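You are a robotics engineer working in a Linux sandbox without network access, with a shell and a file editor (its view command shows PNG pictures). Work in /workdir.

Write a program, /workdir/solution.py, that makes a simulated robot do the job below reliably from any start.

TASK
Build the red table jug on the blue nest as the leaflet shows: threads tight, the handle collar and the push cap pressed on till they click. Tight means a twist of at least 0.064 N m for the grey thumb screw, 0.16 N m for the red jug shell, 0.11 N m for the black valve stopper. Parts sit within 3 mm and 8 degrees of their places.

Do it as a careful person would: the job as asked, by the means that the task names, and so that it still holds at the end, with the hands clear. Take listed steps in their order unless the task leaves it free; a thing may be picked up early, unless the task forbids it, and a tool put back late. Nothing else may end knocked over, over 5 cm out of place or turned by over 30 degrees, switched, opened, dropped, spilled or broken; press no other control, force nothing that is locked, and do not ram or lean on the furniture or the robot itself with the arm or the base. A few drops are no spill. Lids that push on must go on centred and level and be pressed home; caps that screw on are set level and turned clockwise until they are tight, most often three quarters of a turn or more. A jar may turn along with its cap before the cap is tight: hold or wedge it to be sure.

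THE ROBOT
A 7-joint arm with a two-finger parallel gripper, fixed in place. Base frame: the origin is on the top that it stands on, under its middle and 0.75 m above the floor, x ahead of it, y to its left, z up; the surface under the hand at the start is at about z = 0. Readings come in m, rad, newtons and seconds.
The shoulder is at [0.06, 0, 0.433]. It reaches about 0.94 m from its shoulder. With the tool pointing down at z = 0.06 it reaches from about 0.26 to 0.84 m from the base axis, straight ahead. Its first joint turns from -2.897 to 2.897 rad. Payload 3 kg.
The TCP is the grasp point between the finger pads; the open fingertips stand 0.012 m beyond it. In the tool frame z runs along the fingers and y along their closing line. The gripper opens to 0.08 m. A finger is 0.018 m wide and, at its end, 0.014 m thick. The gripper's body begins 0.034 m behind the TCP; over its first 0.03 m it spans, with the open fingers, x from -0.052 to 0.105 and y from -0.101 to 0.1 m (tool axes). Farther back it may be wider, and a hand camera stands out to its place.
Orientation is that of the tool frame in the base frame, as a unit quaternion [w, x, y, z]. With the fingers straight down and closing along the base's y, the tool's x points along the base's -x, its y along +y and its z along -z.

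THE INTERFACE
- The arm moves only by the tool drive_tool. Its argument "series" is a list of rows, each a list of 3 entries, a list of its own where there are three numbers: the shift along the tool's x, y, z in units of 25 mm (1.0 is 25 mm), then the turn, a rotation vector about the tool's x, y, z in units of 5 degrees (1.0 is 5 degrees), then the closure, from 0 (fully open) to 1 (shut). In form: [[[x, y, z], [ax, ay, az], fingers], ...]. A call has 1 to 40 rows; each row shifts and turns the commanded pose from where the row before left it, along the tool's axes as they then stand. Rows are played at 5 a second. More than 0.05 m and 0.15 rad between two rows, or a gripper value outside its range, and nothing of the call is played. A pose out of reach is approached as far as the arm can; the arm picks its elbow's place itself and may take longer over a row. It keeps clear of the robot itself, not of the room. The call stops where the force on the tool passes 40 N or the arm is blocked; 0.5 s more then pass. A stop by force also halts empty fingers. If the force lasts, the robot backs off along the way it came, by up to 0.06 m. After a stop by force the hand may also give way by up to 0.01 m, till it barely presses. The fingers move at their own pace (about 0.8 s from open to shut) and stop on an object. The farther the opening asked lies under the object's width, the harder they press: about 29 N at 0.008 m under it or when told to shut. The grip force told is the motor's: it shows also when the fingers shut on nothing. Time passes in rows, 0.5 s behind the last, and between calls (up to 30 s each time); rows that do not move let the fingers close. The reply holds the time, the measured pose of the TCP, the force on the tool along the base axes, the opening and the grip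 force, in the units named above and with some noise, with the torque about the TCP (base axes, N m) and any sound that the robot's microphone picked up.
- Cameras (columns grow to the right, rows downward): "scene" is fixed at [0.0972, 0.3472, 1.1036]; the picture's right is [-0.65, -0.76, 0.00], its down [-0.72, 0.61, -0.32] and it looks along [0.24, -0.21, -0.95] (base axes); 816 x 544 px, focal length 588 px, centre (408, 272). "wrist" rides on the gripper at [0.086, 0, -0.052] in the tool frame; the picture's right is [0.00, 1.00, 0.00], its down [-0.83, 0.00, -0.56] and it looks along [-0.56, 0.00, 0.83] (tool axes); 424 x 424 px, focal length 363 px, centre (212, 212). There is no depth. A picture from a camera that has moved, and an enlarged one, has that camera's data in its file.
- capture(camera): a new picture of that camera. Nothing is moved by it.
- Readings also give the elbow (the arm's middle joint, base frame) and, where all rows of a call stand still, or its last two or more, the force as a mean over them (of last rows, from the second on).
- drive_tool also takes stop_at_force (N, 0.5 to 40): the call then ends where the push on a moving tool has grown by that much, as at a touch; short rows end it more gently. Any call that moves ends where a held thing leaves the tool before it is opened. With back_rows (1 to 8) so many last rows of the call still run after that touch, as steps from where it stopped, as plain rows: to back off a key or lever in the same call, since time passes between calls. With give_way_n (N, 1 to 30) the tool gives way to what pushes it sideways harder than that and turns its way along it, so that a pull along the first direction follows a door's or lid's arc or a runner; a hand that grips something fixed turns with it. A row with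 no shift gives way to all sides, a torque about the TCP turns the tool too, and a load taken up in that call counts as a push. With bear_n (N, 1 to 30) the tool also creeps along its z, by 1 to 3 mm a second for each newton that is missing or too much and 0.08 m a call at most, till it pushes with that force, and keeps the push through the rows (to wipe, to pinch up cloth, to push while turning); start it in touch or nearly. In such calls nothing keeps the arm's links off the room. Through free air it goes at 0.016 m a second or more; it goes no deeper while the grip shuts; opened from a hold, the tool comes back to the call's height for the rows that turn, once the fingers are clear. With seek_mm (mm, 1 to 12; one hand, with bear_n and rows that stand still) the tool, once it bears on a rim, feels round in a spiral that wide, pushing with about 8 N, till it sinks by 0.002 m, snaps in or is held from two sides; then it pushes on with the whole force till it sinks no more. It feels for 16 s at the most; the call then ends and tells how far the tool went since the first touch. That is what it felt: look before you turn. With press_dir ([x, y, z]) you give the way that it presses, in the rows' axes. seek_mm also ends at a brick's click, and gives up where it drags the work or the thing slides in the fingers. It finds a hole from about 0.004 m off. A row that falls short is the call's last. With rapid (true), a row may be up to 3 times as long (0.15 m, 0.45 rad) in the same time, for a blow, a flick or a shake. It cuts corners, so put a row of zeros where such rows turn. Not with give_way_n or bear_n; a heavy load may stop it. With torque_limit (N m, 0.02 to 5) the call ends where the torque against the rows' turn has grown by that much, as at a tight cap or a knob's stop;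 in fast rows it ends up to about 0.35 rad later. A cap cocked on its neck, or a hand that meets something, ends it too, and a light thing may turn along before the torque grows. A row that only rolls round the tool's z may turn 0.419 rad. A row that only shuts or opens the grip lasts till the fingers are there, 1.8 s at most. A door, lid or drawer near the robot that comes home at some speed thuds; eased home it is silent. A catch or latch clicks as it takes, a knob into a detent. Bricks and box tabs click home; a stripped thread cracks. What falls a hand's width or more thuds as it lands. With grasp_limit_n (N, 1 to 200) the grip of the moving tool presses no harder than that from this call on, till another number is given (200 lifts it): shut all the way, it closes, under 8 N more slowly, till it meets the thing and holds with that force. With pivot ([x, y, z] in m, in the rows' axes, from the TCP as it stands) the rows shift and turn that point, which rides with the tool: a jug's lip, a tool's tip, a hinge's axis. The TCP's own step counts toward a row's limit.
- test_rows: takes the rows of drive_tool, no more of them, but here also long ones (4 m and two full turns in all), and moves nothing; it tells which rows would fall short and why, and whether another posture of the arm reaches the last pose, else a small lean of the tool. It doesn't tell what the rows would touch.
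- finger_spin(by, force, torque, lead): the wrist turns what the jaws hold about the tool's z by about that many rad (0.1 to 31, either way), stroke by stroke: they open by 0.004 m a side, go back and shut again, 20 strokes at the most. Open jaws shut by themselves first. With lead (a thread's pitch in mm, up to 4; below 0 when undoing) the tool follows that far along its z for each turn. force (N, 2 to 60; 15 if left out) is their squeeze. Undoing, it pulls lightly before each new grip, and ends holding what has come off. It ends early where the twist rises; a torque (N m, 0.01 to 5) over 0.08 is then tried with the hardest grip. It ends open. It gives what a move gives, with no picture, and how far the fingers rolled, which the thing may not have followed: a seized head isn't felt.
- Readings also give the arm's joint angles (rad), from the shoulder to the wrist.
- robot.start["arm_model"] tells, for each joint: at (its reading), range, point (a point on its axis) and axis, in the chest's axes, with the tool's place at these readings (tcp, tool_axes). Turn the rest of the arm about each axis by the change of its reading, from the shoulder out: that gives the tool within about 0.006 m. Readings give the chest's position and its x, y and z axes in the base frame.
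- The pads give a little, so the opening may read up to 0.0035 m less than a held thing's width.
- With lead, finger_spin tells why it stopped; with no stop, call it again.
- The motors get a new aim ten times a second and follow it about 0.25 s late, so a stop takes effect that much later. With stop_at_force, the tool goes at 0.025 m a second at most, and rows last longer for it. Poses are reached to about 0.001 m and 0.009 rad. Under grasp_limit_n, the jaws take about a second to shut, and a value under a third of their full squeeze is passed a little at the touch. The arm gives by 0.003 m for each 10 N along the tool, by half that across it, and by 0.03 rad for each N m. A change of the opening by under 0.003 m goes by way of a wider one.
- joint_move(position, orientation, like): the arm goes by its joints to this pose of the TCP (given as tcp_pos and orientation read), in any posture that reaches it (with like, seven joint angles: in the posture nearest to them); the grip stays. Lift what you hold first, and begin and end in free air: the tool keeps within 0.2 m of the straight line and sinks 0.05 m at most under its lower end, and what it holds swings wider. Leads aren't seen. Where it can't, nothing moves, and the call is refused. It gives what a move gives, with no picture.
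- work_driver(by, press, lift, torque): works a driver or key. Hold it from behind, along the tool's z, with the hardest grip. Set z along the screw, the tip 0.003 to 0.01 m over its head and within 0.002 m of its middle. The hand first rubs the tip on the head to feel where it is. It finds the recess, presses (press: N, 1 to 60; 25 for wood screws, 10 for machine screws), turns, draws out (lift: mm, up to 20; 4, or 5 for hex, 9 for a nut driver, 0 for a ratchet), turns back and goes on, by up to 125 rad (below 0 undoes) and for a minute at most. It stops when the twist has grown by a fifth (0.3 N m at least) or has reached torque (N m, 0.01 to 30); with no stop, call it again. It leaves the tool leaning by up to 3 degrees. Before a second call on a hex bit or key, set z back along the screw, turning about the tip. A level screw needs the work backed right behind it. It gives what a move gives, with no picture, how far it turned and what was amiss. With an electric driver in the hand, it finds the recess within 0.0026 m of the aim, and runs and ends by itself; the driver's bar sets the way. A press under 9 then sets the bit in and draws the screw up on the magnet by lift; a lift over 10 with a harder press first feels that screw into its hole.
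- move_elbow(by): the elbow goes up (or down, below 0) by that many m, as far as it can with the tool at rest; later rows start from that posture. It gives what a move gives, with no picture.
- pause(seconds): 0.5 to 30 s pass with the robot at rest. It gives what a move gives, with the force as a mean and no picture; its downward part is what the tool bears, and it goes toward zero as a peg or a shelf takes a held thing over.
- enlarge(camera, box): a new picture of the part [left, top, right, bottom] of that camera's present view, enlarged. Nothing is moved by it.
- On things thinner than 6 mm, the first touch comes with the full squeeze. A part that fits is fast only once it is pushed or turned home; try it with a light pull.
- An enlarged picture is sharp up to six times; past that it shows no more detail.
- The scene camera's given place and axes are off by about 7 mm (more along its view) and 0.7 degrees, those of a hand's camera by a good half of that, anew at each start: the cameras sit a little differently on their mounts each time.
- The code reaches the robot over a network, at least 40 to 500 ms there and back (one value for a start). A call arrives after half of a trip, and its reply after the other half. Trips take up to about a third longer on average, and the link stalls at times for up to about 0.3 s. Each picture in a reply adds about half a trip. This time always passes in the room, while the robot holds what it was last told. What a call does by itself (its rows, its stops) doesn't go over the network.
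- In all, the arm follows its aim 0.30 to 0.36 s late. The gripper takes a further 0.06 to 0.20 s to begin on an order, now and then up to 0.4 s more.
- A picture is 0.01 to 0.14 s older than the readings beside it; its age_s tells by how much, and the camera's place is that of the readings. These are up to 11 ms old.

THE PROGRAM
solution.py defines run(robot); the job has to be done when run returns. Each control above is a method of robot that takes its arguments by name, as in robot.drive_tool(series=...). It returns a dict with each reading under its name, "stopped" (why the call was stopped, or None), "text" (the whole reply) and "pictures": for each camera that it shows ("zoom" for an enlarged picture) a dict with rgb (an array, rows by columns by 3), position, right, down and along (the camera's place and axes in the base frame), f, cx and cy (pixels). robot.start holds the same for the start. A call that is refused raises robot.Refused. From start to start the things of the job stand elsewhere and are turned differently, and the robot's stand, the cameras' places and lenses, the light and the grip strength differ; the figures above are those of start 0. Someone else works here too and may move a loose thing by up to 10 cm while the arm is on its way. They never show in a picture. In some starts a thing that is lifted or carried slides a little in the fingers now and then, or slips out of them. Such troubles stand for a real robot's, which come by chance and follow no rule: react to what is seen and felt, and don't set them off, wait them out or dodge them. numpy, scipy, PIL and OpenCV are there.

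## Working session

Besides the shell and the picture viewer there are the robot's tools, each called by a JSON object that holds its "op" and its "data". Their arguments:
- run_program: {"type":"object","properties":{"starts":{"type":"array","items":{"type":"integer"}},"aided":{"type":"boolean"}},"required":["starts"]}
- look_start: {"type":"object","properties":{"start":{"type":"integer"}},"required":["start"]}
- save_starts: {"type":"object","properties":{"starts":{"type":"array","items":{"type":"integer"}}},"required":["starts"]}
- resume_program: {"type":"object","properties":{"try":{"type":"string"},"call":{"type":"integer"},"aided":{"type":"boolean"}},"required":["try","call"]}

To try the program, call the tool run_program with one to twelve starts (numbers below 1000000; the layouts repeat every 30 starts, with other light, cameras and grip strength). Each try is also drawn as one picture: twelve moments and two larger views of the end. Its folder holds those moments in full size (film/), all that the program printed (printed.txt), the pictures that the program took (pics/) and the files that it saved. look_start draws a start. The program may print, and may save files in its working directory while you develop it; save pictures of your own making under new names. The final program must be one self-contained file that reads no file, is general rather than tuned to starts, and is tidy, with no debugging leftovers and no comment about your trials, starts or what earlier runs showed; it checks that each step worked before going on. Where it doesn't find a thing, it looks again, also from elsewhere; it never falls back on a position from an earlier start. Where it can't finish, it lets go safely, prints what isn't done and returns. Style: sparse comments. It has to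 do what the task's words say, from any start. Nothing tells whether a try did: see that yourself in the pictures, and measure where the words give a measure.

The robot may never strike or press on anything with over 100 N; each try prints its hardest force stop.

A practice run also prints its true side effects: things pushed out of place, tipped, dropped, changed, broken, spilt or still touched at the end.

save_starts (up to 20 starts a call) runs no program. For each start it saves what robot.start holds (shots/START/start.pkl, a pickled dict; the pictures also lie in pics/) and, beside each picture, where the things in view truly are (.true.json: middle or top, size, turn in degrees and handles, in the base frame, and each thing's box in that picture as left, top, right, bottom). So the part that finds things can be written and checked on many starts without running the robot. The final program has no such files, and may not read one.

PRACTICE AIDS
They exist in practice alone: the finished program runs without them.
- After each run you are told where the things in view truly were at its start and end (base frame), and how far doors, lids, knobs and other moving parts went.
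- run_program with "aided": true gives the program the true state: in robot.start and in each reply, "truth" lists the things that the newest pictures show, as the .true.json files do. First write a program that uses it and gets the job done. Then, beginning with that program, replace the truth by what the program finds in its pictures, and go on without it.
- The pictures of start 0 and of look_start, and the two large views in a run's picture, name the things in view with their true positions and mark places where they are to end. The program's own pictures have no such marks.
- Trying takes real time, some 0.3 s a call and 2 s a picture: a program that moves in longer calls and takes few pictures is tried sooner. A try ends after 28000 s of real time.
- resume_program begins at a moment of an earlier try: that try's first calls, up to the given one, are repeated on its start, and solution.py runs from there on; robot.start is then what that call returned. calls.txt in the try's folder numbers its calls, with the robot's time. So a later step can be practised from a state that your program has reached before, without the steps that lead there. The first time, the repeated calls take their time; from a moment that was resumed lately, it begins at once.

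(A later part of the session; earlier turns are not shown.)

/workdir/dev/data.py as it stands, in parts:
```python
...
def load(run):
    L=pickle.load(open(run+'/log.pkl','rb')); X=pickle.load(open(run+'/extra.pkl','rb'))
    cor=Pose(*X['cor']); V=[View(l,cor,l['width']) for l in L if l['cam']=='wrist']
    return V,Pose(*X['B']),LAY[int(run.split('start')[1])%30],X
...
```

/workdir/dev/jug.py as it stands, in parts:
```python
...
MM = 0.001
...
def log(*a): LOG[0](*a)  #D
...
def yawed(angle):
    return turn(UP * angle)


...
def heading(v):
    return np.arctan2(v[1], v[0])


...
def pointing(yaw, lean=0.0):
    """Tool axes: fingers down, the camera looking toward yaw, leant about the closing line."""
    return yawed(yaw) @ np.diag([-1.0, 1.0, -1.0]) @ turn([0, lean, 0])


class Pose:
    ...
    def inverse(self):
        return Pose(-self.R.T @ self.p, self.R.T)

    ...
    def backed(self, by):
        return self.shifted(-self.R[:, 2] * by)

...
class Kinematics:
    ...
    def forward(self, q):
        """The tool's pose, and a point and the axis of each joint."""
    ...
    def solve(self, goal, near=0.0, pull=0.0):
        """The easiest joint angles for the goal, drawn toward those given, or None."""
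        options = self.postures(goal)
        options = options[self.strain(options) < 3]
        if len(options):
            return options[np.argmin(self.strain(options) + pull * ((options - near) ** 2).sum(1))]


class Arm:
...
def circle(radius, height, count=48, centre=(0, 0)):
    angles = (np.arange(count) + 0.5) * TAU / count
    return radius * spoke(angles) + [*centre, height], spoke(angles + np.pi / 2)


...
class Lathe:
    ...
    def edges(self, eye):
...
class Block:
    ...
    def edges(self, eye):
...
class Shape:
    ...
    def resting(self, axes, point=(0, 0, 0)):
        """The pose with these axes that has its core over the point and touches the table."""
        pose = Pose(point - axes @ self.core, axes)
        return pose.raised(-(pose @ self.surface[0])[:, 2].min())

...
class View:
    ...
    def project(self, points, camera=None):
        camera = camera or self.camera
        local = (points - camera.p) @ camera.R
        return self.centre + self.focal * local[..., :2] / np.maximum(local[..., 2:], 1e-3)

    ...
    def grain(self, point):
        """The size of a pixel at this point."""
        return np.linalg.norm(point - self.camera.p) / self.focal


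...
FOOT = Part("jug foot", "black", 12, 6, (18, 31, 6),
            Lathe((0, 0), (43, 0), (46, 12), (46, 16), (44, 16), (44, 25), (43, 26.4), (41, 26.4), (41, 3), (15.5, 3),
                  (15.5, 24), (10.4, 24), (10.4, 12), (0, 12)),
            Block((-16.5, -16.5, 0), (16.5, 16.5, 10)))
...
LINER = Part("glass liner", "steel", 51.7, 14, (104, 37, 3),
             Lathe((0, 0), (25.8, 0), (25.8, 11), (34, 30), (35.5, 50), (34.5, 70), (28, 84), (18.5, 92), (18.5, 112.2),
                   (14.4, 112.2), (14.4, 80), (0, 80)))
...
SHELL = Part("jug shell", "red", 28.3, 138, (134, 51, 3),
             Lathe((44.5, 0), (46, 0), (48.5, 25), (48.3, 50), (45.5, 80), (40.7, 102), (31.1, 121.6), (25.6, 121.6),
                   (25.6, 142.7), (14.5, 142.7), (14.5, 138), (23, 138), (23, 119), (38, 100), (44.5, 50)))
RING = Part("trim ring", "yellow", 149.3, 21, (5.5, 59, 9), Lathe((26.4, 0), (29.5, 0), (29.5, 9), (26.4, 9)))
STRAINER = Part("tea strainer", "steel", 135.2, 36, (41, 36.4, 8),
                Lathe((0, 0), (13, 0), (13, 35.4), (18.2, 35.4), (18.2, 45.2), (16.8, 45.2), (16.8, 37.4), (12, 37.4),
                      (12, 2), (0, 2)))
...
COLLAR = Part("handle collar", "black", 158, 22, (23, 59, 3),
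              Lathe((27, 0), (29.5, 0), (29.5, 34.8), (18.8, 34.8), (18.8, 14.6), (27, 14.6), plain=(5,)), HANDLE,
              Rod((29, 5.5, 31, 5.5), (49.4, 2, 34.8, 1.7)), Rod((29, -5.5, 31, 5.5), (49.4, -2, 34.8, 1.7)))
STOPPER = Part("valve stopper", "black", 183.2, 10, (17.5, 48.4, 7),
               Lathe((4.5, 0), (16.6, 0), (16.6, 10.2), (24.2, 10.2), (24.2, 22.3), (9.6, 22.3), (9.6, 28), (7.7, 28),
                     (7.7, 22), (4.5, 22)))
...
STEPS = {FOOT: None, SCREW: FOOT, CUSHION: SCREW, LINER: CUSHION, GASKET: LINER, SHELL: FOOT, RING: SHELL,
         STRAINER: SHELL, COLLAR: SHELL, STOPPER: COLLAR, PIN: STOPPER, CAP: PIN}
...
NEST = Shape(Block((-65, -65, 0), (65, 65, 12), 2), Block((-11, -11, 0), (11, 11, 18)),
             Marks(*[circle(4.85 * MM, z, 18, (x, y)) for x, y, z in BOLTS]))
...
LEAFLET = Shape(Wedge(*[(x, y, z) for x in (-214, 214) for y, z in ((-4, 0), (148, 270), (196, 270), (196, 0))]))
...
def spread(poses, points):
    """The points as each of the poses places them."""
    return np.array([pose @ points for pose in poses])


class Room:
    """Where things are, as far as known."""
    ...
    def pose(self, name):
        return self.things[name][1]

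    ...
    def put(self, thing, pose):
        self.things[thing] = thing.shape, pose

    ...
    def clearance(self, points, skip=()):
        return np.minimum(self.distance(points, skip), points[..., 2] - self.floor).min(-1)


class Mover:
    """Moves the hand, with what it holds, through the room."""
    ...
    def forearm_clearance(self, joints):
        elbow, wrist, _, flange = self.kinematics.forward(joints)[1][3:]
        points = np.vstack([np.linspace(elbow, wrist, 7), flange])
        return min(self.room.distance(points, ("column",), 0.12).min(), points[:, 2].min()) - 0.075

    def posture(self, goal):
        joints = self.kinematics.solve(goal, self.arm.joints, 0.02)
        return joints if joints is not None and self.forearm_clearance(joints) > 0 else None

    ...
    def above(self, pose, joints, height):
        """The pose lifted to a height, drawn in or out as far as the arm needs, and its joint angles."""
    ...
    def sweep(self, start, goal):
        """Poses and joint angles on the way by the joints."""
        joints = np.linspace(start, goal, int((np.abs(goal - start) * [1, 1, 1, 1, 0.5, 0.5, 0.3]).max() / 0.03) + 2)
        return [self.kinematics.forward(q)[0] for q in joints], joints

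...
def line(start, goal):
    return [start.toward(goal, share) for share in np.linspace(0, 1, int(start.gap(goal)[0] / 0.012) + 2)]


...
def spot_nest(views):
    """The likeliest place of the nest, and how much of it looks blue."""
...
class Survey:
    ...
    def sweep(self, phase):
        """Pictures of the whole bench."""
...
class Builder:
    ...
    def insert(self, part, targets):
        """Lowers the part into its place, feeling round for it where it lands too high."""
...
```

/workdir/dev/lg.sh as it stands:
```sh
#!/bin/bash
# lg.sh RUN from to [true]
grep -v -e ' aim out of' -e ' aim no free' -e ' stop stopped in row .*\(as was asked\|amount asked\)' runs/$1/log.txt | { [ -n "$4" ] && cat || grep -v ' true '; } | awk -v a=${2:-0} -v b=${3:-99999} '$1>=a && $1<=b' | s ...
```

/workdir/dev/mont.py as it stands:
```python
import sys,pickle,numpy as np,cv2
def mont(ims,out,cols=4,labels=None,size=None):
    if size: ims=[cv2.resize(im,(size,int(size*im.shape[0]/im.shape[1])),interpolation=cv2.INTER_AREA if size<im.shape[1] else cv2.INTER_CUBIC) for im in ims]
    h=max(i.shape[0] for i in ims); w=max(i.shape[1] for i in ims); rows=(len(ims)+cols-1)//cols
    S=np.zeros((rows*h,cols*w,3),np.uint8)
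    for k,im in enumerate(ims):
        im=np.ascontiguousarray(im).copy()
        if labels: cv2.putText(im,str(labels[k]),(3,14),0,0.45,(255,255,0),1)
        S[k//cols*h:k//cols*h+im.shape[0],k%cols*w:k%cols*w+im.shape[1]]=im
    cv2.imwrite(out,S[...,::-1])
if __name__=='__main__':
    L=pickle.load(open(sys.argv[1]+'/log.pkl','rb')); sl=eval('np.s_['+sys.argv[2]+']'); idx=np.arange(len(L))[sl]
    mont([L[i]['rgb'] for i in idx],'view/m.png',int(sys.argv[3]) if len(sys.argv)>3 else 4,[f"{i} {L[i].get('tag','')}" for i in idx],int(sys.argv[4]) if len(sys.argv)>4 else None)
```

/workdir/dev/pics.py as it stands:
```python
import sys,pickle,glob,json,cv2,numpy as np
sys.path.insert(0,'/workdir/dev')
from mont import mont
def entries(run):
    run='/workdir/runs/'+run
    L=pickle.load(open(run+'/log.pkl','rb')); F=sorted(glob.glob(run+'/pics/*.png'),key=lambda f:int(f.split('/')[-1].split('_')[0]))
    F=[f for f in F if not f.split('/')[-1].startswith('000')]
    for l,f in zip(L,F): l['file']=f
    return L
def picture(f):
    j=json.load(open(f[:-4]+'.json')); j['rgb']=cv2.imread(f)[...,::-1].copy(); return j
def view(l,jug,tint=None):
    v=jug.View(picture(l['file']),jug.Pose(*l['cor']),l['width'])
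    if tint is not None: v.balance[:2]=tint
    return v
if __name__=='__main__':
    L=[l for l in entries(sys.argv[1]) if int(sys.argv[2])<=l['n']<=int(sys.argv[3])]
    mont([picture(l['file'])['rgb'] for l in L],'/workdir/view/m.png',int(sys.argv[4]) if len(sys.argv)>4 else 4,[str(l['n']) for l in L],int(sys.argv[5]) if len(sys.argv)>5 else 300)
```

```bash
cd /workdir && python3 - <<'P'
import pickle
L=pickle.load(open('dev/layouts.pkl','rb'))
for k,t in (L[0].items() if isinstance(L[0],dict) else enumerate(L[0])): print(k,{a:b for a,b in t.items() if a in('name','size','foot_top_z','handles','centre')})
P
cat dev/asm.py | head -60
```

```text
foot {'name': 'black jug foot', 'centre': [0.35, 0.304, 0.013], 'size': [0.092, 0.092, 0.026], 'foot_top_z': [0.0, 0.026]}
cushion {'name': 'brown rubber cushion', 'centre': [0.73, 0.269, 0.01], 'size': [0.057, 0.057, 0.019], 'foot_top_z': [0.0, 0.019]}
liner {'name': 'wide glass liner', 'centre': [0.629, 0.079, 0.056], 'size': [0.071, 0.071, 0.112], 'foot_top_z': [0.0, 0.112]}
gasket {'name': 'white neck gasket', 'centre': [0.543, -0.019, 0.006], 'size': [0.044, 0.044, 0.011], 'foot_top_z': [0.0, 0.011]}
ring {'name': 'gold trim ring', 'centre': [0.274, -0.005, 0.005], 'size': [0.06, 0.06, 0.009], 'foot_top_z': [0.0, 0.009]}
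strainer {'name': 'steel tea strainer', 'centre': [0.41, -0.316, 0.023], 'size': [0.036, 0.036, 0.045], 'foot_top_z': [0.0, 0.045]}
pin {'name': 'yellow valve pin', 'centre': [0.466, 0.007, 0.015], 'size': [0.014, 0.014, 0.03], 'foot_top_z': [0.0, 0.03]}
screw {'name': 'grey thumb screw', 'centre': [0.581, 0.301, 0.013], 'size': [0.032, 0.032, 0.025], 'foot_top_z': [0.0, 0.025]}
shell {'name': 'red jug shell', 'centre': [0.834, 0.141, 0.072], 'size': [0.098, 0.098, 0.143], 'foot_top_z': [0.0, 0.143]}
collar {'name': 'black handle collar', 'centre': [0.362, -0.246, 0.063], 'size': [0.132, 0.059, 0.112], 'foot_top_z': [0.007, 0.119]}
stopper {'name': 'black valve stopper', 'centre': [0.258, -0.122, 0.014], 'size': [0.049, 0.049, 0.028], 'foot_top_z': [0.0, 0.028]}
cap {'name': 'red push cap', 'centre': [0.331, -0.147, 0.009], 'size': [0.029, 0.029, 0.018], 'foot_top_z': [0.0, 0.018]}
leaflet {'name': 'jug leaflet', 'centre': [0.667, -0.138, 0.133], 'size': [0.42, 0.193, 0.265], 'foot_top_z': [0.0, 0.265]}
from ex import *
import json
def setup(robot,start):
    S=pickle.load(open(f'/workdir/shots/{start}/start.pkl','rb'))
    for k in ('arm_model',): robot.start.setdefault(k,S[k])
    if 'tcp_pos' not in robot.start: robot.start.update({k:v for k,v in robot.pause(seconds=0.5).items()})
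    a=Arm(robot); a.scene=S['pictures']['scene']
    if a.reply['grasp_force']>1: a.closure=1.0
    else: a.closure=1-a.width/0.08
    T={t['name'].split()[-1]:t for t in json.load(open(f'/workdir/shots/{start}/pics/000_scene.true.json'))['things']}
    return a,T
def tell(a,tag):
    say(a,tag); print('   ',a.reply['text'].split('\n')[0][:400])
def pick(a,P,yaw,z,w,force=200,up=0.25,lean=0):
    G=Pose([P[0],P[1],z*MM],pointing(yaw,lean))
    if a.pose.p[2]<up-0.01: a.glide(a.pose.raised(up-a.pose.p[2]))
    jump(a,Pose([P[0],P[1],up],G.R)); a.open_to(w*MM)
    a.glide(G.raised(0.01)); a.settle(G); a.grip(force); say(a,'grip')
    a.glide(G.raised(up-G.p[2]))
def over(a,N,yaw,z,up=0.25,lean=0):
    G=Pose([N[0],N[1],z*MM],pointing(yaw,lean))
    jump(a,Pose([N[0],N[1],up],G.R)); a.glide(G); a.settle(G); return G
def touch(a,d,f=4,step=0.002):
    a.glide(a.pose.raised(-d*MM),step=step,stop_at_force=f); tell(a,'touch')
def truth(a,*names):
    r=a.robot.capture(camera='scene')
    for t in r['truth']:
        if t['name'].split()[-1] in names: print('   truth',{k:v for k,v in t.items() if k!='box'})
def spin(a,**k):
    a.note(a.robot.finger_spin(**k)); a.closure=1-a.width/0.08; say(a,f'spin {k}')
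def ramp(a,name,d=0.04,n=20,lim=0.9):
    a.grip(); say(a,'regrip'); tot=0
    for k in range(n):
        a.drive([a.row(spin=(0,0,d))]); tot+=d
        r=a.reply; t=[r['torque'][2],a.rest()['torque'][2]]
        print(f'{tot:.2f} z={a.pose.p[2]*1000:.1f} yaw={heading(-a.pose.R[:,0]):.3f} Tz={t} F={a.force}',r['stopped'],r.get('sound',''),[k for k in r if 'sound' in k or 'hear' in k])
        if k%4==3: truth(a,name)
        if abs(np.mean(t))>lim or a.joints[6]>2.0: break
def curve(a,name,lead,w,d=0.3,n=60,lim=0.4,back=4.4):
    tot=0
    for k in range(n):
        if a.joints[6]>1.2:
            a.open_to(w*MM); a.drive([a.row(spin=(0,0,-back/11))]*11); a.grip(); print('regrip',a.joints)
        a.drive([a.row((0,0,lead*MM*d/TAU),(0,0,d))]); tot+=d
        r=a.reply; r2=a.rest(); t=[r['torque'][2],r2['torque'][2]]
        s=''
        if k%3==2:
            for x in a.robot.capture(camera='scene')['truth']:
                if x['name'].split()[-1]==name: s=f"{x['yaw']} {x['tilt']} {x['foot_top_z']}"
        print(f'{tot:.2f} z={a.pose.p[2]*1000:.1f} Tz={t} F={np.round(a.force,1)}',r['stopped'] or '',r.get('sound',''),s)
        if abs(np.mean(t))>lim: break
def say(a,tag):
    r=a.reply
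    print(f"{tag}: t={r['time']} p={np.round(a.pose.p*1000,1)} F={np.round(a.force,1)} T={r['torque']} w={a.width*1000:.1f} stop={(r['stopped'] or '')[:60]}",{k:v for k,v in r.items() if k not in ('time','tcp_pos','orientation','wrist_force','mean force','torque','grip_width','grasp_force','stopped','text','joint angles','elbow','chest position','chest axes','pictures','truth','stops so far',"joints allow a turn about the tool's z of") and not k.startswith('stopped')})
tell=say
def truth(a,*names):
    r=a.robot.capture(camera='wrist'); r2=a.robot.capture(camera='scene')
    for n in names:
        for t in r['truth']+r2['truth']:
            if t['name'].split()[-1]==n: print('   truth',n,t['centre'],t['yaw'],t['tilt'],t['foot_top_z']); break
```

```bash
cd /workdir && ls runs/022_start1/film | head -20; python3 - <<'P'
import sys; sys.path.insert(0,'dev')
from pics import *
import jug; from jug import *
np.set_printoptions(precision=3,suppress=True)
S=pickle.load(open('shots/1/start.pkl','rb')); K=Kinematics(S)
print(K.low,K.high); print(K.points,K.axes,K.tool.p)
for l in entries('022_start1'):
    if l['n'] in(697,732,767):
        w,x,y,z=l['quat']; P=Pose(l['tcp'],Rotation.from_quat([x,y,z,w]).as_matrix()); P=P.backed(-0.019)
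        q=K.solve(P); print(l['n'],P.p,np.degrees(heading(-P.R[:,0])),q); print(K.forward(q)[1][3:])
P
```

```text
00_0s.png
01_52s.png
02_135s.png
03_226s.png
04_354s.png
05_542s.png
06_878s.png
07_1087s.png
08_1337s.png
09_1650s.png
10_2041s.png
11_2476s.png
[-2.862 -1.728 -2.862  0.105 -2.862 -0.576 -3.648] [2.862 1.728 2.862 3.037 2.862 3.124 2.077]
[[ 0.06  -0.     0.433]
 [ 0.06  -0.     0.433]
 [ 0.06  -0.     0.749]
 [ 0.143 -0.     0.749]
 [ 0.06  -0.     1.133]
 [ 0.06  -0.     1.133]
 [-0.028 -0.     1.24 ]] [[ 0.  0.  1.]
 [ 0.  1.  0.]
 [ 0. -0.  1.]
 [ 0.  1.  0.]
 [ 0. -0.  1.]
 [-0.  1.  0.]
 [-0. -0.  1.]] [-0.028 -0.     1.34 ]
697 [ 0.406 -0.273  0.028] 49.694367579857335 [-0.67   0.712  0.001  2.425 -0.001  0.007 -1.536]
[[ 0.271 -0.167  0.619]
 [ 0.337 -0.219  0.235]
 [ 0.337 -0.219  0.235]
 [ 0.406 -0.273  0.128]]
732 [ 0.411 -0.275  0.03 ] 99.65536110929371 [-0.657  0.708 -0.006  2.416 -0.002  0.015 -2.4  ]
[[ 0.272 -0.164  0.62 ]
 [ 0.341 -0.22   0.237]
 [ 0.341 -0.22   0.237]
 [ 0.411 -0.275  0.13 ]]
767 [ 0.411 -0.269  0.028] -49.9248241304342 [-0.682  0.707  0.023  2.313  0.09   0.317  0.12 ]
[[ 0.269 -0.168  0.62 ]
 [ 0.374 -0.242  0.249]
 [ 0.374 -0.242  0.249]
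 [ 0.424 -0.285  0.126]]
```

View /workdir/runs/022_start1/film.png

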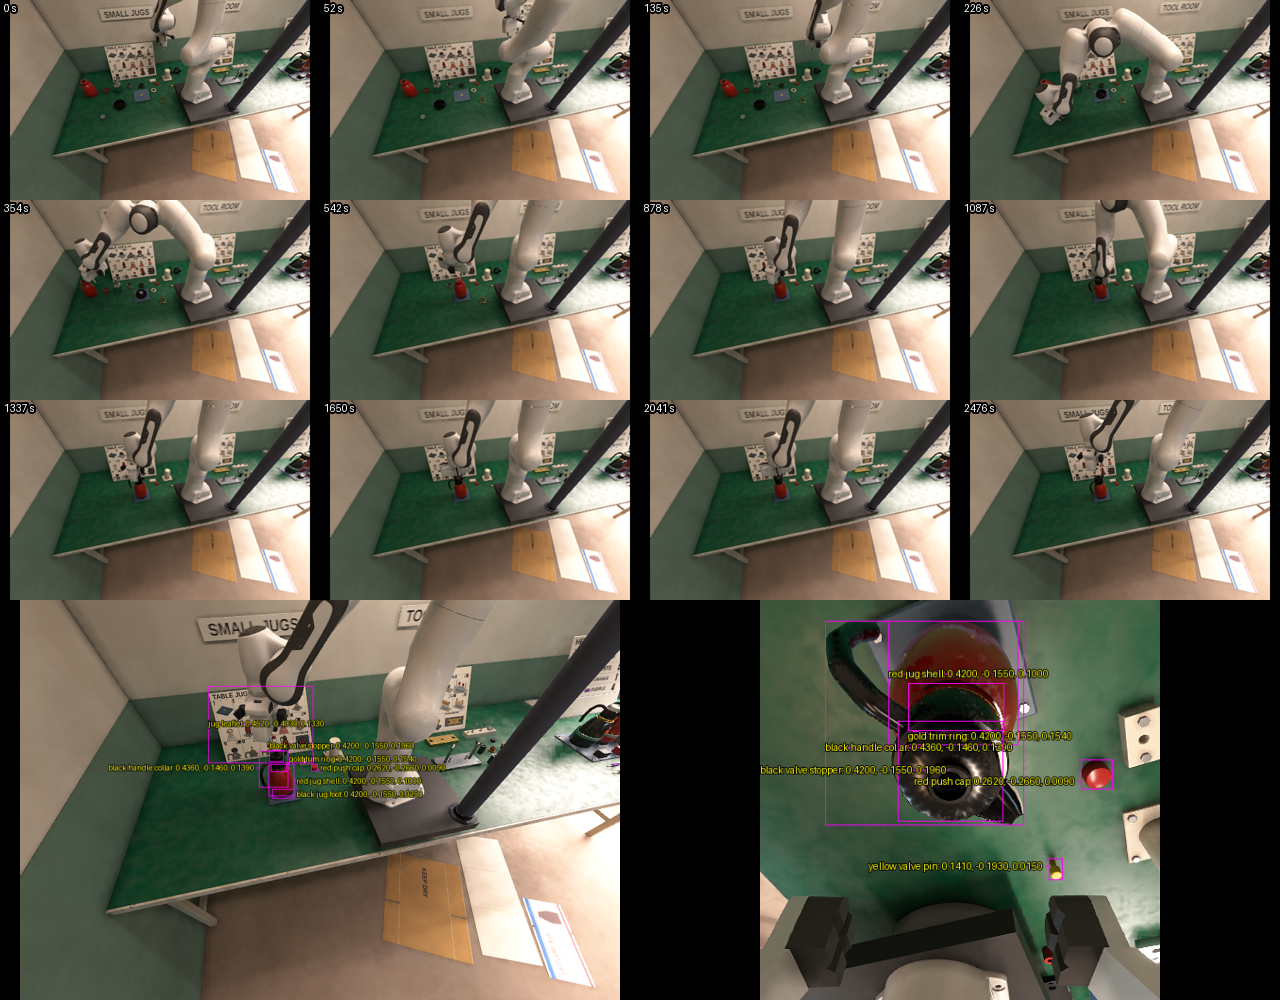

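```bash
cd /workdir && sed -n '60,120p' dev/asm.py | cut -c1-200; grep -e accept -e bench -e ' cal ' runs/022_start11/log.txt | head -18 | cut -c1-120; sed -n '578,600p' runs/022_start11/calls.txt | head -3
```

```text
            if t['name'].split()[-1]==n: print('   truth',n,t['centre'],t['yaw'],t['tilt'],t['foot_top_z']); break
def bear(a,f,n=3,**k):
    a.drive([a.row()]*n,bear_n=f,**k); say(a,f'bear{f}')
def leave(a,w,up=0.08):
    a.open_to(w*MM); a.glide(a.pose.raised(up))
def find(a,name,cam='wrist'):
    for t in a.robot.capture(camera=cam)['truth']:
        if t['name'].split()[-1]==name: return t
def fetch(a,T,name,yaw,z,w,force=200,up=0.25,hover=0.06,off=(0,0)):
    t=T[name]
    if a.pose.p[2]<up-0.01: a.glide(a.pose.raised(up-a.pose.p[2]))
    for k in range(3):
        P=np.array(t['centre'])[:2]+off; G=Pose([P[0],P[1],z*MM],pointing(yaw))
        jump(a,Pose([P[0],P[1],up],G.R)); a.open_to(w*MM); a.glide(G.raised(hover))
        t2=find(a,name) or find(a,name,'scene')
        if np.hypot(*(np.array(t2['centre'])[:2]+off-P))<0.002: break
        print('moved',name,t2['centre']); t=t2; a.glide(a.pose.raised(up-a.pose.p[2]))
    a.glide(G.raised(0.005)); a.settle(G); a.grip(force); say(a,'grip '+name)
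    a.glide(G.raised(up-G.p[2]))
BY={p.name.split()[-1]:p for p in STEPS}
def true_pose(t):
    n=t['name'].split()[-1]; y=np.radians(t['yaw']); c=np.array(t['centre'],float)
    if n=='collar': return Pose([c[0],c[1],t['foot_top_z'][1]-0.038]+0.0155*spoke(y),yawed(y))
    return Pose([c[0],c[1],t['foot_top_z'][0]],yawed(y))
def true_room(T,N,by):
    room=Room(); B=Pose(N,yawed(by))
    room.things['nest']=(NEST,B); room.things['post']=(POST,B@Pose([.27,.175,0]))
    room.things['walls']=(Shape(Block((-700,443,0),(1000,500,1000)),Block((-700,-400,0),(-572,500,1000))),B)
    L=T['leaflet']; LP=Pose([*L['centre'][:2],0],yawed(np.radians(L['yaw'])))
    room.things['leaflet']=(Shape(*[Block((-210,-96+152*k/8,0),(210,96,265*(k+1)/8)) for k in range(8)]),LP)
    for n,p in BY.items():
        if n in T: room.things[p]=(p.shape,true_pose(T[n]))
    return room
def plan_grasp(m,part,pose,opening):
    C=[(abs(l)*0.02,Pose([0,0,part.grip],pointing(y,l))) for l in (0,.2,-.2,.4,-.4,.6,-.6) for y in np.arange(36)*TAU/36]
    H=hand(opening); out=[]
    for c,g in C:
        G=pose@g; cl=m.room.distance(spread([G,G.backed(.03),G.backed(.06)],H),skip=(part,)).min()
        out.append((min(cl,.015)-c,cl,g))
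    for s,cl,g in sorted(out,key=lambda x:-x[0]):
        if m.posture(pose@g) is not None and m.posture((pose@g).backed(.06)) is not None: print('grasp',part.name,cl,heading(-g.R[:,0]),np.pi-g.tilt); return g
def get(m,name,w):
    a=m.arm; part=BY[name]
    for k in range(3):
        pose=m.room.things[part][1]; g=plan_grasp(m,part,pose,w*MM); G=pose@g
        a.open_to(w*MM); m.travel(G.backed(0.06)); t=find(a,name); P=true_pose(t); m.room.things[part]=(part.shape,P)
        if P.gap(pose)[0]<0.002: break
        print('moved'); a.rest(2); m.room.things[part]=(part.shape,true_pose(find(a,name) or find(a,name,'scene')))
    a.glide(G.backed(.005)); a.settle(G); a.grip(); say(a,'grip '+name)
    g=pose.inverse()@a.pose; del m.room.things[part]; m.load=g.inverse()@part.shape.skin
    a.glide(a.pose.raised(0.03)); return g
def bring(m,name,g,N,yaw,up=6):
    part=BY[name]; a=m.arm
    P=Pose(N+UP*(part.seat+part.entry+up*MM),yawed(yaw if name in('foot','collar') else yaw-heading(-g.R[:,0]))); G=P@g
    m.travel(G.raised(.01)); a.glide(G); a.settle(G); say(a,'over '+name); return G
def done(m,name,N,w,yaw=0):
    part=BY[name]; m.load=np.zeros((0,3)); leave(m.arm,w); m.room.things[part]=(part.shape,Pose(N+UP*part.seat,yawed(yaw))); truth(m.arm,name)
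    snap(m.arm,name+' on',P=N+UP*(part.seat+part.shape.high[2]-0.01),size=0.11)

def layout(truth):
    D=pickle.load(open('/workdir/dev/layouts.pkl','rb'))
38 #28 cal 7 7 [ 370.35 -154.62    0.  ] -0.15 [-1.03  2.36 -2.12] [0.26 0.09 0.1 ] 0.80 [ 0.04 -0.57  0.  ]
38 #28 bench -0.15 0.84 [ 72. 348.   0.] [-540. -432.] [571.5 355.5]
98 #67 bench 179.85 0.97 [-36. 246.   0.] [-576.  -355.5] [612. 441.]
116 #76 cal 14 14 [ 370.35 -154.65    0.  ] 179.90 [-0.65 -0.34 -0.71] [-0.07  0.05  0.09] 0.79 [ 0.   -0.59  0.  ]
116 #76 bench 179.90 0.95 [-36. 246.   0.] [-576.  -355.5] [612. 441.]
116 #76 accept cushion 1.56 [ 333.13 -323.44    0.15] [0. 0. 1.]
116 #76 accept trim ring 1.54 [231.9  -84.54   0.35] [0. 0. 1.]
116 #76 accept thumb screw 1.52 [624.55 -27.36  -0.02] [0. 0. 1.]
116 #76 accept jug shell 1.48 [ 646.57 -190.51    0.75] [-0.  0.  1.]
116 #76 accept valve pin 1.44 [  59.22 -413.16   -0.  ] [0. 0. 1.]
116 #76 accept neck gasket 1.43 [340.83 -39.47   0.66] [ 0. -0.  1.]
116 #76 accept push cap 1.39 [ 201.31 -349.83    0.4 ] [0. 0. 1.]
116 #76 accept tea strainer 1.35 [424.95  55.81   0.16] [-0. -0.  1.]
116 #76 accept jug foot 1.31 [ 482.74 -123.71   -1.95] [ 0. -0.  1.]
116 #76 accept valve stopper 1.24 [ 158.32 -201.36   -0.11] [-0.  0.  1.]
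116 #76 accept glass liner 1.22 [ 456.19 -294.29    0.19] [-0.  0.  1.]
116 #76 accept post 1.29 [  96.61 -331.13   -0.64] [ 0. -0.  1.]
161 #88 accept handle collar 1.20 [ 100.22 -329.6    81.26] [-0.01 -0.    1.  ]
578 917.2 s drive_tool
579 922.6 s joint_move
580 924.3 s drive_tool
```

```bash
cd /workdir
cat > dev/mklay.py <<'E'
import sys; sys.path.insert(0,'/workdir/dev')
import pickle, jug; from jug import *
LAY=pickle.load(open('/workdir/dev/layouts.pkl','rb')); out={}
for k in range(30):
    S=pickle.load(open(f'/workdir/shots/{k}/start.pkl','rb')); V=[View(S['pictures'][c]) for c in('scene','wrist')]
    near,sc=spot_nest(V); T=LAY[k]; L=T['leaflet']; yaw=np.radians(round(L['yaw']/45)*45)
    pin=np.array(T['pin']['centre'])*[1,1,0]; 
    out[k]=(near,yaw); print(k,near.round(3),round(sc,2),np.degrees(yaw),(Pose(near,yawed(yaw)).inverse()@L['centre']).round(3),{a:b for a,b in T['collar'].items() if a in('yaw','tilt','foot_top_z')})
pickle.dump(out,open('/workdir/dev/nests.pkl','wb'))
E
python3 dev/mklay.py
```

```text
0 [0.435 0.085 0.   ] 0.97 -135.0 [-0.006  0.322  0.133] {'yaw': 45.0, 'tilt': 0, 'foot_top_z': [0.007, 0.119]}
1 [ 0.405 -0.145  0.   ] 0.94 -180.0 [-0.047  0.348  0.133] {'yaw': 161.0, 'tilt': 91, 'foot_top_z': [-0.025, 0.075]}Traceback (most recent call last):
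  File "/workdir/dev/mklay.py", line 6, in <module>
    near,sc=spot_nest(V); T=LAY[k]; L=T['leaflet']; yaw=np.radians(round(L['yaw']/45)*45)
                                      ~^^^^^^^^^^^
KeyError: 'leaflet'
```

```bash
cd /workdir && cat > dev/mklay.py <<'E'
import sys; sys.path.insert(0,'/workdir/dev')
import pickle, jug; from jug import *
LAY=pickle.load(open('/workdir/dev/layouts.pkl','rb')); out={}
for k in range(30):
    S=pickle.load(open(f'/workdir/shots/{k}/start.pkl','rb')); V=[View(S['pictures'][c]) for c in('scene','wrist')]
    near,sc=spot_nest(V); T=LAY[k]
    pin=np.array(T['pin']['centre'])*[1,1,0]
    yaw=min(np.radians([-135,-180,-90]),key=lambda y:np.linalg.norm(Pose(near,yawed(y)).inverse()@pin-[.125,.16,0]))
    out[k]=(near,yaw); c=T['collar']; print(k,near[:2].round(3),round(sc,2),round(np.degrees(yaw)),(Pose(near,yawed(yaw)).inverse()@pin)[:2].round(3),c['yaw'],c['tilt'],c['centre'][2],len(T))
pickle.dump(out,open('/workdir/dev/nests.pkl','wb'))
E
python3 dev/mklay.py; python3 - <<'P'
import sys; sys.path.insert(0,'/workdir/dev')
from jug import *
for R in COLLAR.shape.rests:
    P=COLLAR.shape.resting(R); print(R[2].round(2),np.degrees(P.tilt).round(),(P@COLLAR.shape.middle)[2].round(3))
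P
```

```text
0 [0.435 0.085] 0.97 -135 [0.033 0.077] 45.0 0 0.063 13
1 [ 0.405 -0.145] 0.94 -180 [0.264 0.048] 161.0 91 0.025 15
2 [0.44 0.15] 0.97 -90 [0.146 0.107] 45.0 0 0.063 12
3 [0.365 0.155] 0.94 -180 [ 0.086 -0.057] -157.0 96 0.031 15
4 [0.415 0.11 ] 0.97 -90 [-0.044  0.068] 79.0 91 0.025 13
5 [0.335 0.04 ] 0.92 -135 [0.052 0.161] -171.0 86 0.028 15
6 [0.155 0.325] 0.95 -90 [0.1   0.098] -123.0 90 0.025 15
7 [0.27  0.315] 0.93 -135 [0.195 0.231] 22.0 108 0.037 15
8 [0.16 0.36] 0.94 -90 [-0.121  0.173] -41.0 99 0.03 15
9 [0.47 0.19] 0.95 -180 [0.119 0.228] -115.0 180 0.054 15
10 [0.39 0.07] 0.94 -180 [ 0.159 -0.063] -69.0 90 0.026 12
11 [-0.345 -0.335] 0.75 -90 [0.078 0.404] 0.0 0 0.063 15
12 [0.31  0.195] 0.94 -90 [0.067 0.251] 45.0 0 0.063 13
13 [0.215 0.475] 0.98 -135 [0.054 0.053] 104.0 91 0.024 12
14 [0.445 0.155] 0.96 -135 [0.075 0.14 ] 45.0 0 0.063 13
15 [0.405 0.11 ] 0.94 -90 [-0.01   0.098] 72.0 91 0.025 13
16 [-0.185 -0.48 ] 0.76 -90 [-0.621  0.804] -99.0 91 0.025 12
17 [0.485 0.19 ] 0.94 -135 [0.235 0.319] 45.0 0 0.063 15
18 [0.4  0.19] 1.0 -90 [0.054 0.06 ] 72.0 91 0.025 12
19 [ 0.365 -0.275] 0.98 -90 [0.07  0.201] -90.0 90 0.026 14
20 [0.465 0.115] 0.94 -90 [0.018 0.14 ] 23.0 91 0.025 15
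21 [0.4   0.125] 0.95 -180 [0.144 0.106] 42.0 91 0.025 13
22 [0.5   0.135] 0.96 -135 [0.057 0.05 ] -120.0 37 0.013 13
23 [0.41  0.195] 0.88 -135 [0.127 0.115] -157.0 97 0.032 15
24 [0.395 0.2  ] 0.97 -180 [0.128 0.294] -125.0 91 0.025 15
25 [0.38  0.185] 0.97 -90 [0.034 0.194] -94.0 91 0.025 14
26 [ 0.365 -0.255] 0.94 -180 [ 0.042 -0.113] 72.0 170 0.058 15
27 [0.48 0.19] 1.0 -135 [0.274 0.283] 23.0 91 0.025 12
28 [0.335 0.12 ] 0.94 -90 [0.058 0.209] 9.0 43 0.015 15
29 [0.435 0.235] 1.0 -90 [-0.006  0.176] 45.0 0 0.063 12
[0.31 0.95 0.  ] 90.0 0.025
[ 0.31 -0.95  0.  ] 90.0 0.025
[-0.  0. -1.] 180.0 0.055
```

```bash
cd /workdir && cat > dev/t2.py <<'E'
import sys; sys.path.insert(0,'/workdir/dev')
from pics import *
import jug; from jug import *
np.set_printoptions(precision=3,suppress=True)
S=pickle.load(open('shots/11/start.pkl','rb'))
class R: start=S
a=Arm(R); room=Room(); m=Mover(a,room); N=Pose([.37035,-.15465,0],yawed(np.pi))
room.things['nest']=(NEST,N); room.things['leaflet']=(LEAFLET,N@Pose([-.036,.246,0]))
for p,x in((RING,(231.9,-84.5,0)),(SHELL,(646.6,-190.5,0)),(STRAINER,(425,55.8,0)),(STOPPER,(158.3,-201.4,0)),(FOOT,(370.3,-154.6,12)),(LINER,(371.3,-153.4,52))): room.put(p,Pose(np.array(x)*MM))
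L={l['n']:l for l in entries('022_start11')}
def at(n):
    l=L[n]; w,x,y,z=l['quat']; a.pose=Pose(l['tcp'],Rotation.from_quat([x,y,z,w]).as_matrix()); a.joints=a.kinematics.solve(a.pose); a.width=l['width']; print(a.pose.p,np.degrees(heading(-a.pose.R[:,0])),a.joints)
def dbg(goal,joints):
    start,outline=a.pose,m.outline(); print('goal',goal.p,joints)
    for height in np.arange(.1,.5,.05):
        first,last=m.above(start,a.joints,height),m.above(goal,joints,height)
        if first is None or last is None: print(round(height,2),first is None,last is None); continue
        poses,angles=m.sweep(first[1],last[1])
        print(round(height,2),first[0].p,room.clearance(spread(poses,outline)).min(),min(m.forearm_clearance(q) for q in angles),room.clearance(spread(line(start,first[0]),outline)).min(),room.clearance(spread(line(last[0],goal),outline)).min())
at(420); m.load=np.zeros((0,3)); g=Pose([.371,-.153,.195],a.pose.R); dbg(g,m.posture(g))
room.put(SHELL,Pose([.3703,-.1546,.028])); del room.things[RING]
at(598); g=Pose([.371,-.153,.2],a.pose.R); dbg(g,m.posture(g))
E
python3 dev/t2.py
```

```text
[ 0.341 -0.04   0.037] -80.02159780933277 [-0.161  0.66   0.005  2.854 -0.022 -0.37   1.26 ]
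goal [ 0.371 -0.153  0.195] [-0.349 -0.016 -0.107  2.886  0.03   0.277  0.912]
0.1 [ 0.341 -0.04   0.1  ] 0.0029761044089739036 0.013672268544333649 0.025063879060662618 0.01920063088333295
0.15 [ 0.341 -0.04   0.15 ] 0.00954781824145399 0.045 0.025063879060662618 0.01920063088333295
0.2 [ 0.38  -0.045  0.2  ] 0.02366005532458934 0.045 0.025063879060662618 0.01920063088333295
0.25 [ 0.38  -0.045  0.25 ] 0.04 0.045 0.025063879060662618 0.01920063088333295
0.3 [ 0.38  -0.045  0.3  ] 0.04 0.045 0.025063879060662618 0.01920063088333295
0.35 [ 0.38  -0.045  0.35 ] 0.04 0.045 0.025063879060662618 0.01920063088333295
0.4 True False
0.45 True False
[ 0.233 -0.086  0.037] -50.23673702871753 [-0.47   0.674 -0.169  2.966 -0.47  -0.333  0.696]
goal [ 0.371 -0.153  0.2  ] [-0.848  0.005  0.377  2.771  0.13   0.553  0.288]
0.1 [ 0.233 -0.086  0.1  ] -0.007828781585869702 -0.003063307584337052 0.009228806897378147 0.016270593045158797
0.15 [ 0.304 -0.122  0.15 ] 0.0027703085667988227 0.017061456200038336 -0.00011688824379905784 0.016270593045158797
0.2 [ 0.304 -0.122  0.2  ] 0.016269026385360794 0.045 0.009228806897378147 0.016270593045158797
0.25 [ 0.304 -0.122  0.25 ] 0.04 0.045 0.009228806897378147 0.016270593045158797
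0.3 [ 0.304 -0.122  0.3  ] 0.04 0.045 0.009228806897378147 0.016270593045158797
0.35 True False
0.4 True False
0.45 True False
```

```bash
cd /workdir && python3 - <<'P'
import sys; sys.path.insert(0,'/workdir/dev')
from jug import *
import pickle,glob
np.set_printoptions(precision=2,suppress=True)
K=Kinematics(pickle.load(open('shots/11/start.pkl','rb')))
for r in (.33,.345,.36,.38,.4):
  for z in (.05,.17,.21,.26):
    P=Pose([r,0,z],pointing(0)); print(r,z,K.solve(P))
for f in sorted(glob.glob('runs/019*/extra.pkl')):
    X=pickle.load(open(f,'rb')); print(f,np.round(X['B'][0],3),round(np.linalg.norm(X['B'][0]),3))
P
```

```text
0.33 0.05 [-0.    0.61 -0.    2.91 -0.   -0.38  0.  ]
0.33 0.17 [-0.97  0.49  1.2   2.73  1.99 -0.5  -1.85]
0.33 0.21 None
0.33 0.26 None
0.345 0.05 [-0.    0.6  -0.    2.88 -0.   -0.34  0.  ]
0.345 0.17 [ 1.75  0.34 -1.4   2.95  1.21  0.36 -0.83]
0.345 0.21 [-1.08 -0.82  1.47  2.96  1.31  0.85 -0.84]
0.345 0.26 [-1.   -1.14  1.31  2.96  1.24  1.19 -0.82]
0.36 0.05 [-0.    0.6  -0.    2.84 -0.   -0.3   0.  ]
0.36 0.17 [ 1.53  0.16 -1.29  2.96  0.83  0.2  -0.58]
0.36 0.21 [-0.99 -0.42  1.27  2.97  0.95  0.5  -0.64]
0.36 0.26 [-0.83 -0.69  1.07  2.97  0.9   0.78 -0.61]
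0.38 0.05 [-0.    0.59 -0.    2.79 -0.   -0.24  0.  ]
0.38 0.17 [-0.    0.04  0.    2.96 -0.    0.14  0.  ]
0.38 0.21 [-0.55 -0.17  0.64  2.97  0.32  0.33 -0.22]
0.38 0.26 [ 0.21 -0.36 -0.26  2.97 -0.18  0.53  0.12]
0.4 0.05 [-0.    0.59 -0.    2.74 -0.   -0.19  0.  ]
0.4 0.17 [-0.    0.08  0.    2.9  -0.    0.17  0.  ]
0.4 0.21 [ 0.   -0.09 -0.    2.91 -0.    0.32  0.  ]
0.4 0.26 [ 0.   -0.29 -0.    2.91 -0.    0.52  0.  ]
runs/019_start1/extra.pkl [ 0.42 -0.15  0.  ] 0.447
runs/019_start11/extra.pkl [ 0.37 -0.15 -0.  ] 0.402
runs/019_start23/extra.pkl [ 0.41  0.19 -0.  ] 0.448
runs/019_start26/extra.pkl [ 0.37 -0.26  0.  ] 0.449
runs/019_start28/extra.pkl [ 0.34  0.12 -0.  ] 0.356
runs/019_start3/extra.pkl [0.37 0.15 0.  ] 0.4
runs/019_start5/extra.pkl [0.34 0.05 0.  ] 0.339
runs/019_start6/extra.pkl [0.15 0.32 0.  ] 0.356
runs/019_start7/extra.pkl [0.26 0.32 0.  ] 0.41
runs/019_start8/extra.pkl [ 0.15  0.37 -0.  ] 0.4
runs/019_start9/extra.pkl [0.48 0.19 0.  ] 0.515
```

```bash
cd /workdir && for r in 022_start1 022_start11; do grep -B1 ' held ' runs/$r/log.txt | grep -v '^--' | sed -e 's/  */ /g' -e 's/\[ /[/g' | paste - - | sed -e 's/tcp.*held//' -e 's/\[[^]]*\] \[[^]]*\] [0-9. ]* at/at/' | cut -c1-130 | grep -e gasket -e ring -e screw -e liner -e strainer; done | head -40; python3 dev/pics.py 022_start1 405 506 6 215
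```

```text
232 #141 true [722. -3. 35.] -31.00 1 [22. 47.]  thumb screw at [720.2 -1.8 21.37]
238 #145 true [420. -155. 66.] -61.00 0 [53. 79.]  thumb screw at [419.22 -153.92 52.77]
412 #259 true [610. -262. 77.] 86.00 1 [21. 133.]  glass liner at [608.77 -261.86 21.19]
418 #263 true [420. -156. 138.] 56.00 1 [81. 194.]  glass liner at [419.36 -155.17 81.79]
456 #291 true [309. -191. 29.] -162.00 0 [23. 35.]  neck gasket at [308.75 -190.31 23.63]
461 #295 true [419. -155. 185.] -132.00 0 [179. 190.]  neck gasket at [418.92 -154.84 179.13]
654 #414 true [258. -64. 26.] -155.00 0 [22. 31.]  trim ring at [257.1 -63.27 22.72]
729 #458 held trim ring at [483.33 -74.65 29.12]	732 #459 stop stopped in row 5: the held thing left the tool; the commanded pose 
803 #502 held trim ring at [452.4 -56.56 24.49]	812 #506 true [421. -156. 191.] -73.00 0 [186. 195.] tcp [418.9 -155.6 201.9]
812 #506 held trim ring at [420.72 -155.95 187.29]	821 #514 true [421. -155. 169.] -73.00 0 [165. 174.] tcp [418.3 -153.7 180.4]
821 #514 held trim ring at [420.12 -154.05 165.79]	859 #543 true [514. -282. 44.] 34.00 1 [21. 67.] tcp [513.6 -281.6 72.7]
859 #543 held tea strainer at [512.8 -280.94 22.4 ]	865 #547 true [419. -156. 210.] 4.00 1 [187. 233.] tcp [419.5 -155.2 238. ]
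865 #547 held tea strainer at [419.01 -154.81 187.7 ]	906 #576 true [38. -428. 46.] 161.00 91 [-4. 96.] tcp [30.1 -396.2 60. ]
242 #142 true [624. -28. 35.] 42.00 0 [22. 47.]  thumb screw at [624.06 -27.59 21.42]
248 #146 true [371. -153. 64.] 12.00 0 [52. 77.]  thumb screw at [371.35 -152.55 51.22]
258 #154 true [373. -156. 49.] 12.00 3 [35. 63.]  thumb screw at [370.68 -153.93 37.81]
286 #176 true [372. -156. 49.] 12.00 3 [35. 62.]  thumb screw at [369.76 -154.96 37.31]
311 #195 true [373. -156. 49.] 12.00 3 [36. 63.]  thumb screw at [371.25 -153.97 37.61]
336 #214 true [374. -157. 49.] 12.00 3 [36. 63.]  thumb screw at [371.47 -155.84 37.81]
360 #233 true [374. -155. 49.] 12.00 3 [35. 63.]  thumb screw at [371.97 -153.34 37.71]
617 #391 true [456. -295. 78.] -131.00 0 [22. 134.]  glass liner at [454.82 -294.29 20.86]
622 #395 true [371. -155. 139.] -130.00 0 [82. 195.]  glass liner at [370.08 -153.86 81.96]
664 #420 true [341. -40. 28.] -73.00 0 [22. 33.]  neck gasket at [340.71 -39.1 22.98]
674 #425 true [539. 8. 26.] 17.00 0 [20. 31.]  neck gasket at [539.6 8.53 20.98]
704 #446 true [539. 8. 27.] 17.00 0 [21. 32.]  neck gasket at [538.87 8. 22.07]
710 #450 true [371. -153. 185.] -13.00 0 [180. 191.]  neck gasket at [371.26 -153.04 180.47]
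955 #598 true [232. -85. 27.] -70.00 0 [23. 32.]  trim ring at [232.11 -85.09 23.67]
1092 #670 true [424. 55. 44.] -43.00 0 [22. 67.]  tea strainer at [423.86 56.06 22.06]
1096 #673 true [418. 80. 44.] -43.00 0 [22. 67.]  tea strainer at [418.36 81.16 21.96]
```

View /workdir/view/m.png

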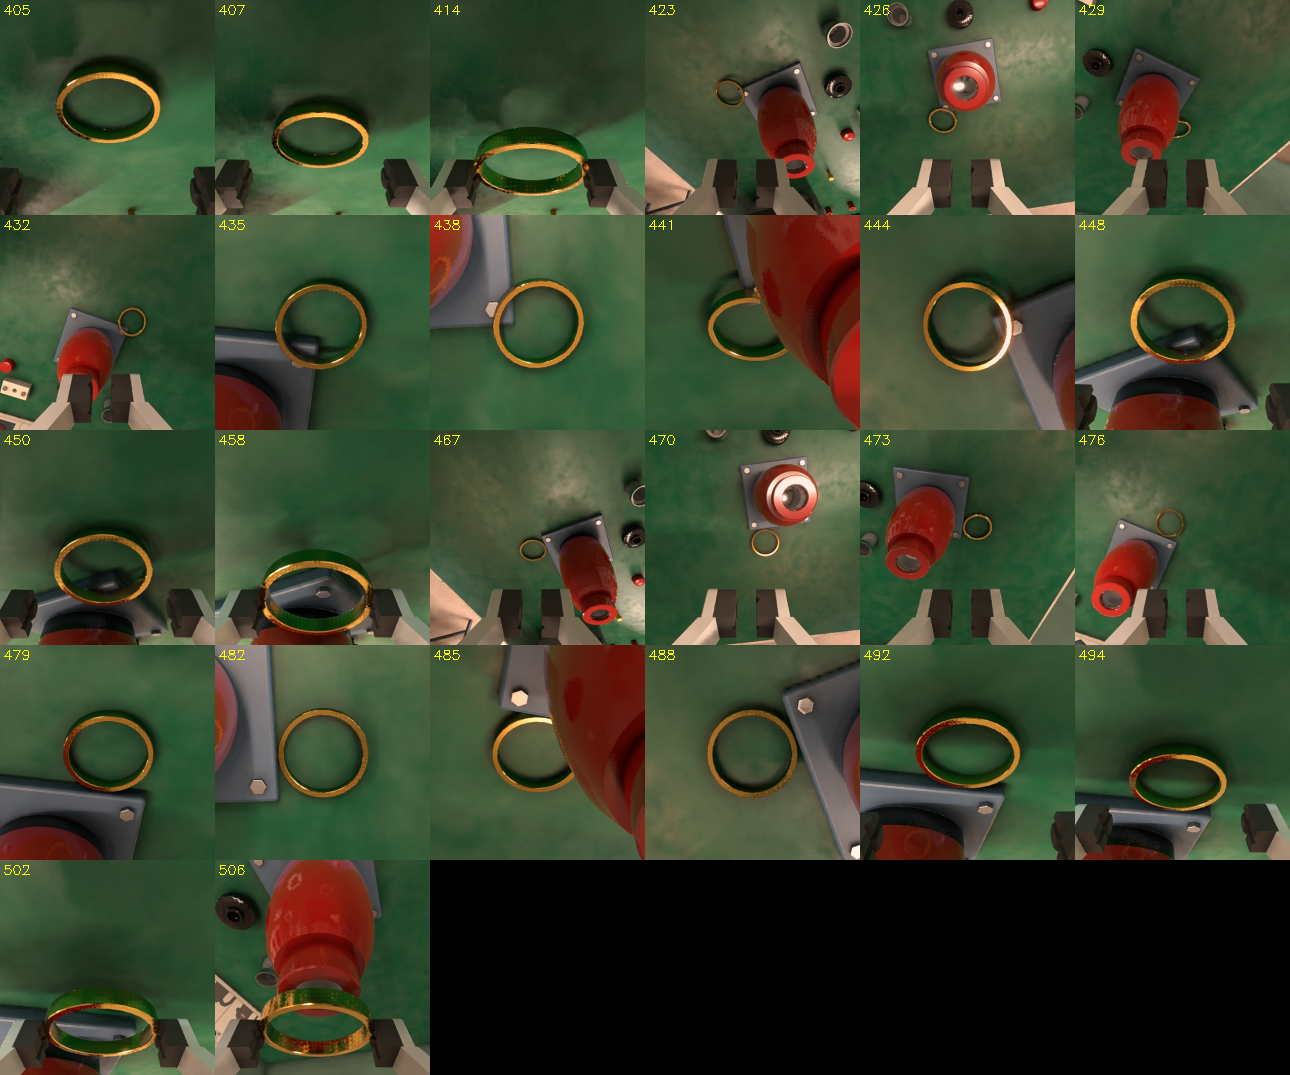

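```bash
cd /workdir && cat dev/draw.py | head -20; cat > dev/ov.py <<'E'
import sys; sys.path.insert(0,'/workdir/dev')
from pics import *
import jug; from jug import *
import re
np.set_printoptions(precision=2,suppress=True,linewidth=200)
BY={p.name.split()[-1]:p for p in STEPS}
def crop(v,shape,pose,size=420,dots=True,pad=1.25):
    c=v.project(pose@shape.middle); h=pad*shape.span/v.grain(pose@shape.middle); s=size/(2*h)
    M=np.array([[s,0,size/2-s*c[0]],[0,s,size/2-s*c[1]]]); im=cv2.warpAffine(v.raw,M,(size,size),flags=cv2.INTER_CUBIC)
    im=(255*(im/255.)**0.7).astype(np.uint8)
    if dots:
        p,_=shape.edges(pose.inverse()@v.camera.p)
        for x,y in (v.project(pose@p)-c)*s+size/2: cv2.circle(im,(int(round(x)),int(round(y))),1,(255,0,255),-1)
    return im
def V(l):
    v=view(l,jug); v.raw=picture(l['file'])['rgb']; return v
def logged(run,n):
    for line in open(f'/workdir/runs/{run}/log.txt'):
        if f' #{n} ' in line and any(k in line for k in(' sight ',' held ',' inspect ')):
            g=[np.array(x.split(),float) for x in re.findall(r'\[([^\]]*)\]',line)]
            return Pose(g[{'sight':1,'held':2,'inspect':0}[line.split()[2]]]*MM)
if __name__=='__main__':
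    run,name=sys.argv[1:3]; L={l['n']:l for l in entries(run)}; ims=[]
    for n in map(int,sys.argv[3:]): ims+=[crop(V(L[n]),BY[name].shape,logged(run,n),400,d) for d in(0,1)]
    mont(ims[::2]+ims[1::2],'/workdir/view/m.png',len(ims)//2)
E
python3 dev/ov.py 022_start1 screw 131 145 212
```

```text
import numpy as np,cv2
def overlay(view,shape,pose,camera=None,k=2,gam=1.0,col=(0,255,255)):
    camera=camera or view.camera
    im=cv2.resize((255*(view.rgb/255)**gam).astype(np.uint8),None,fx=k,fy=k,interpolation=cv2.INTER_CUBIC)
    pts,_=shape.edges(pose.inverse()@camera.p)
    for u,v in (view.project(pose@pts,camera)+0.5)*k-0.5:
        if abs(u)<1e4 and abs(v)<1e4: cv2.circle(im,(int(round(u*8)),int(round(v*8))),7,col,-1,cv2.LINE_AA,3)
    return im
```

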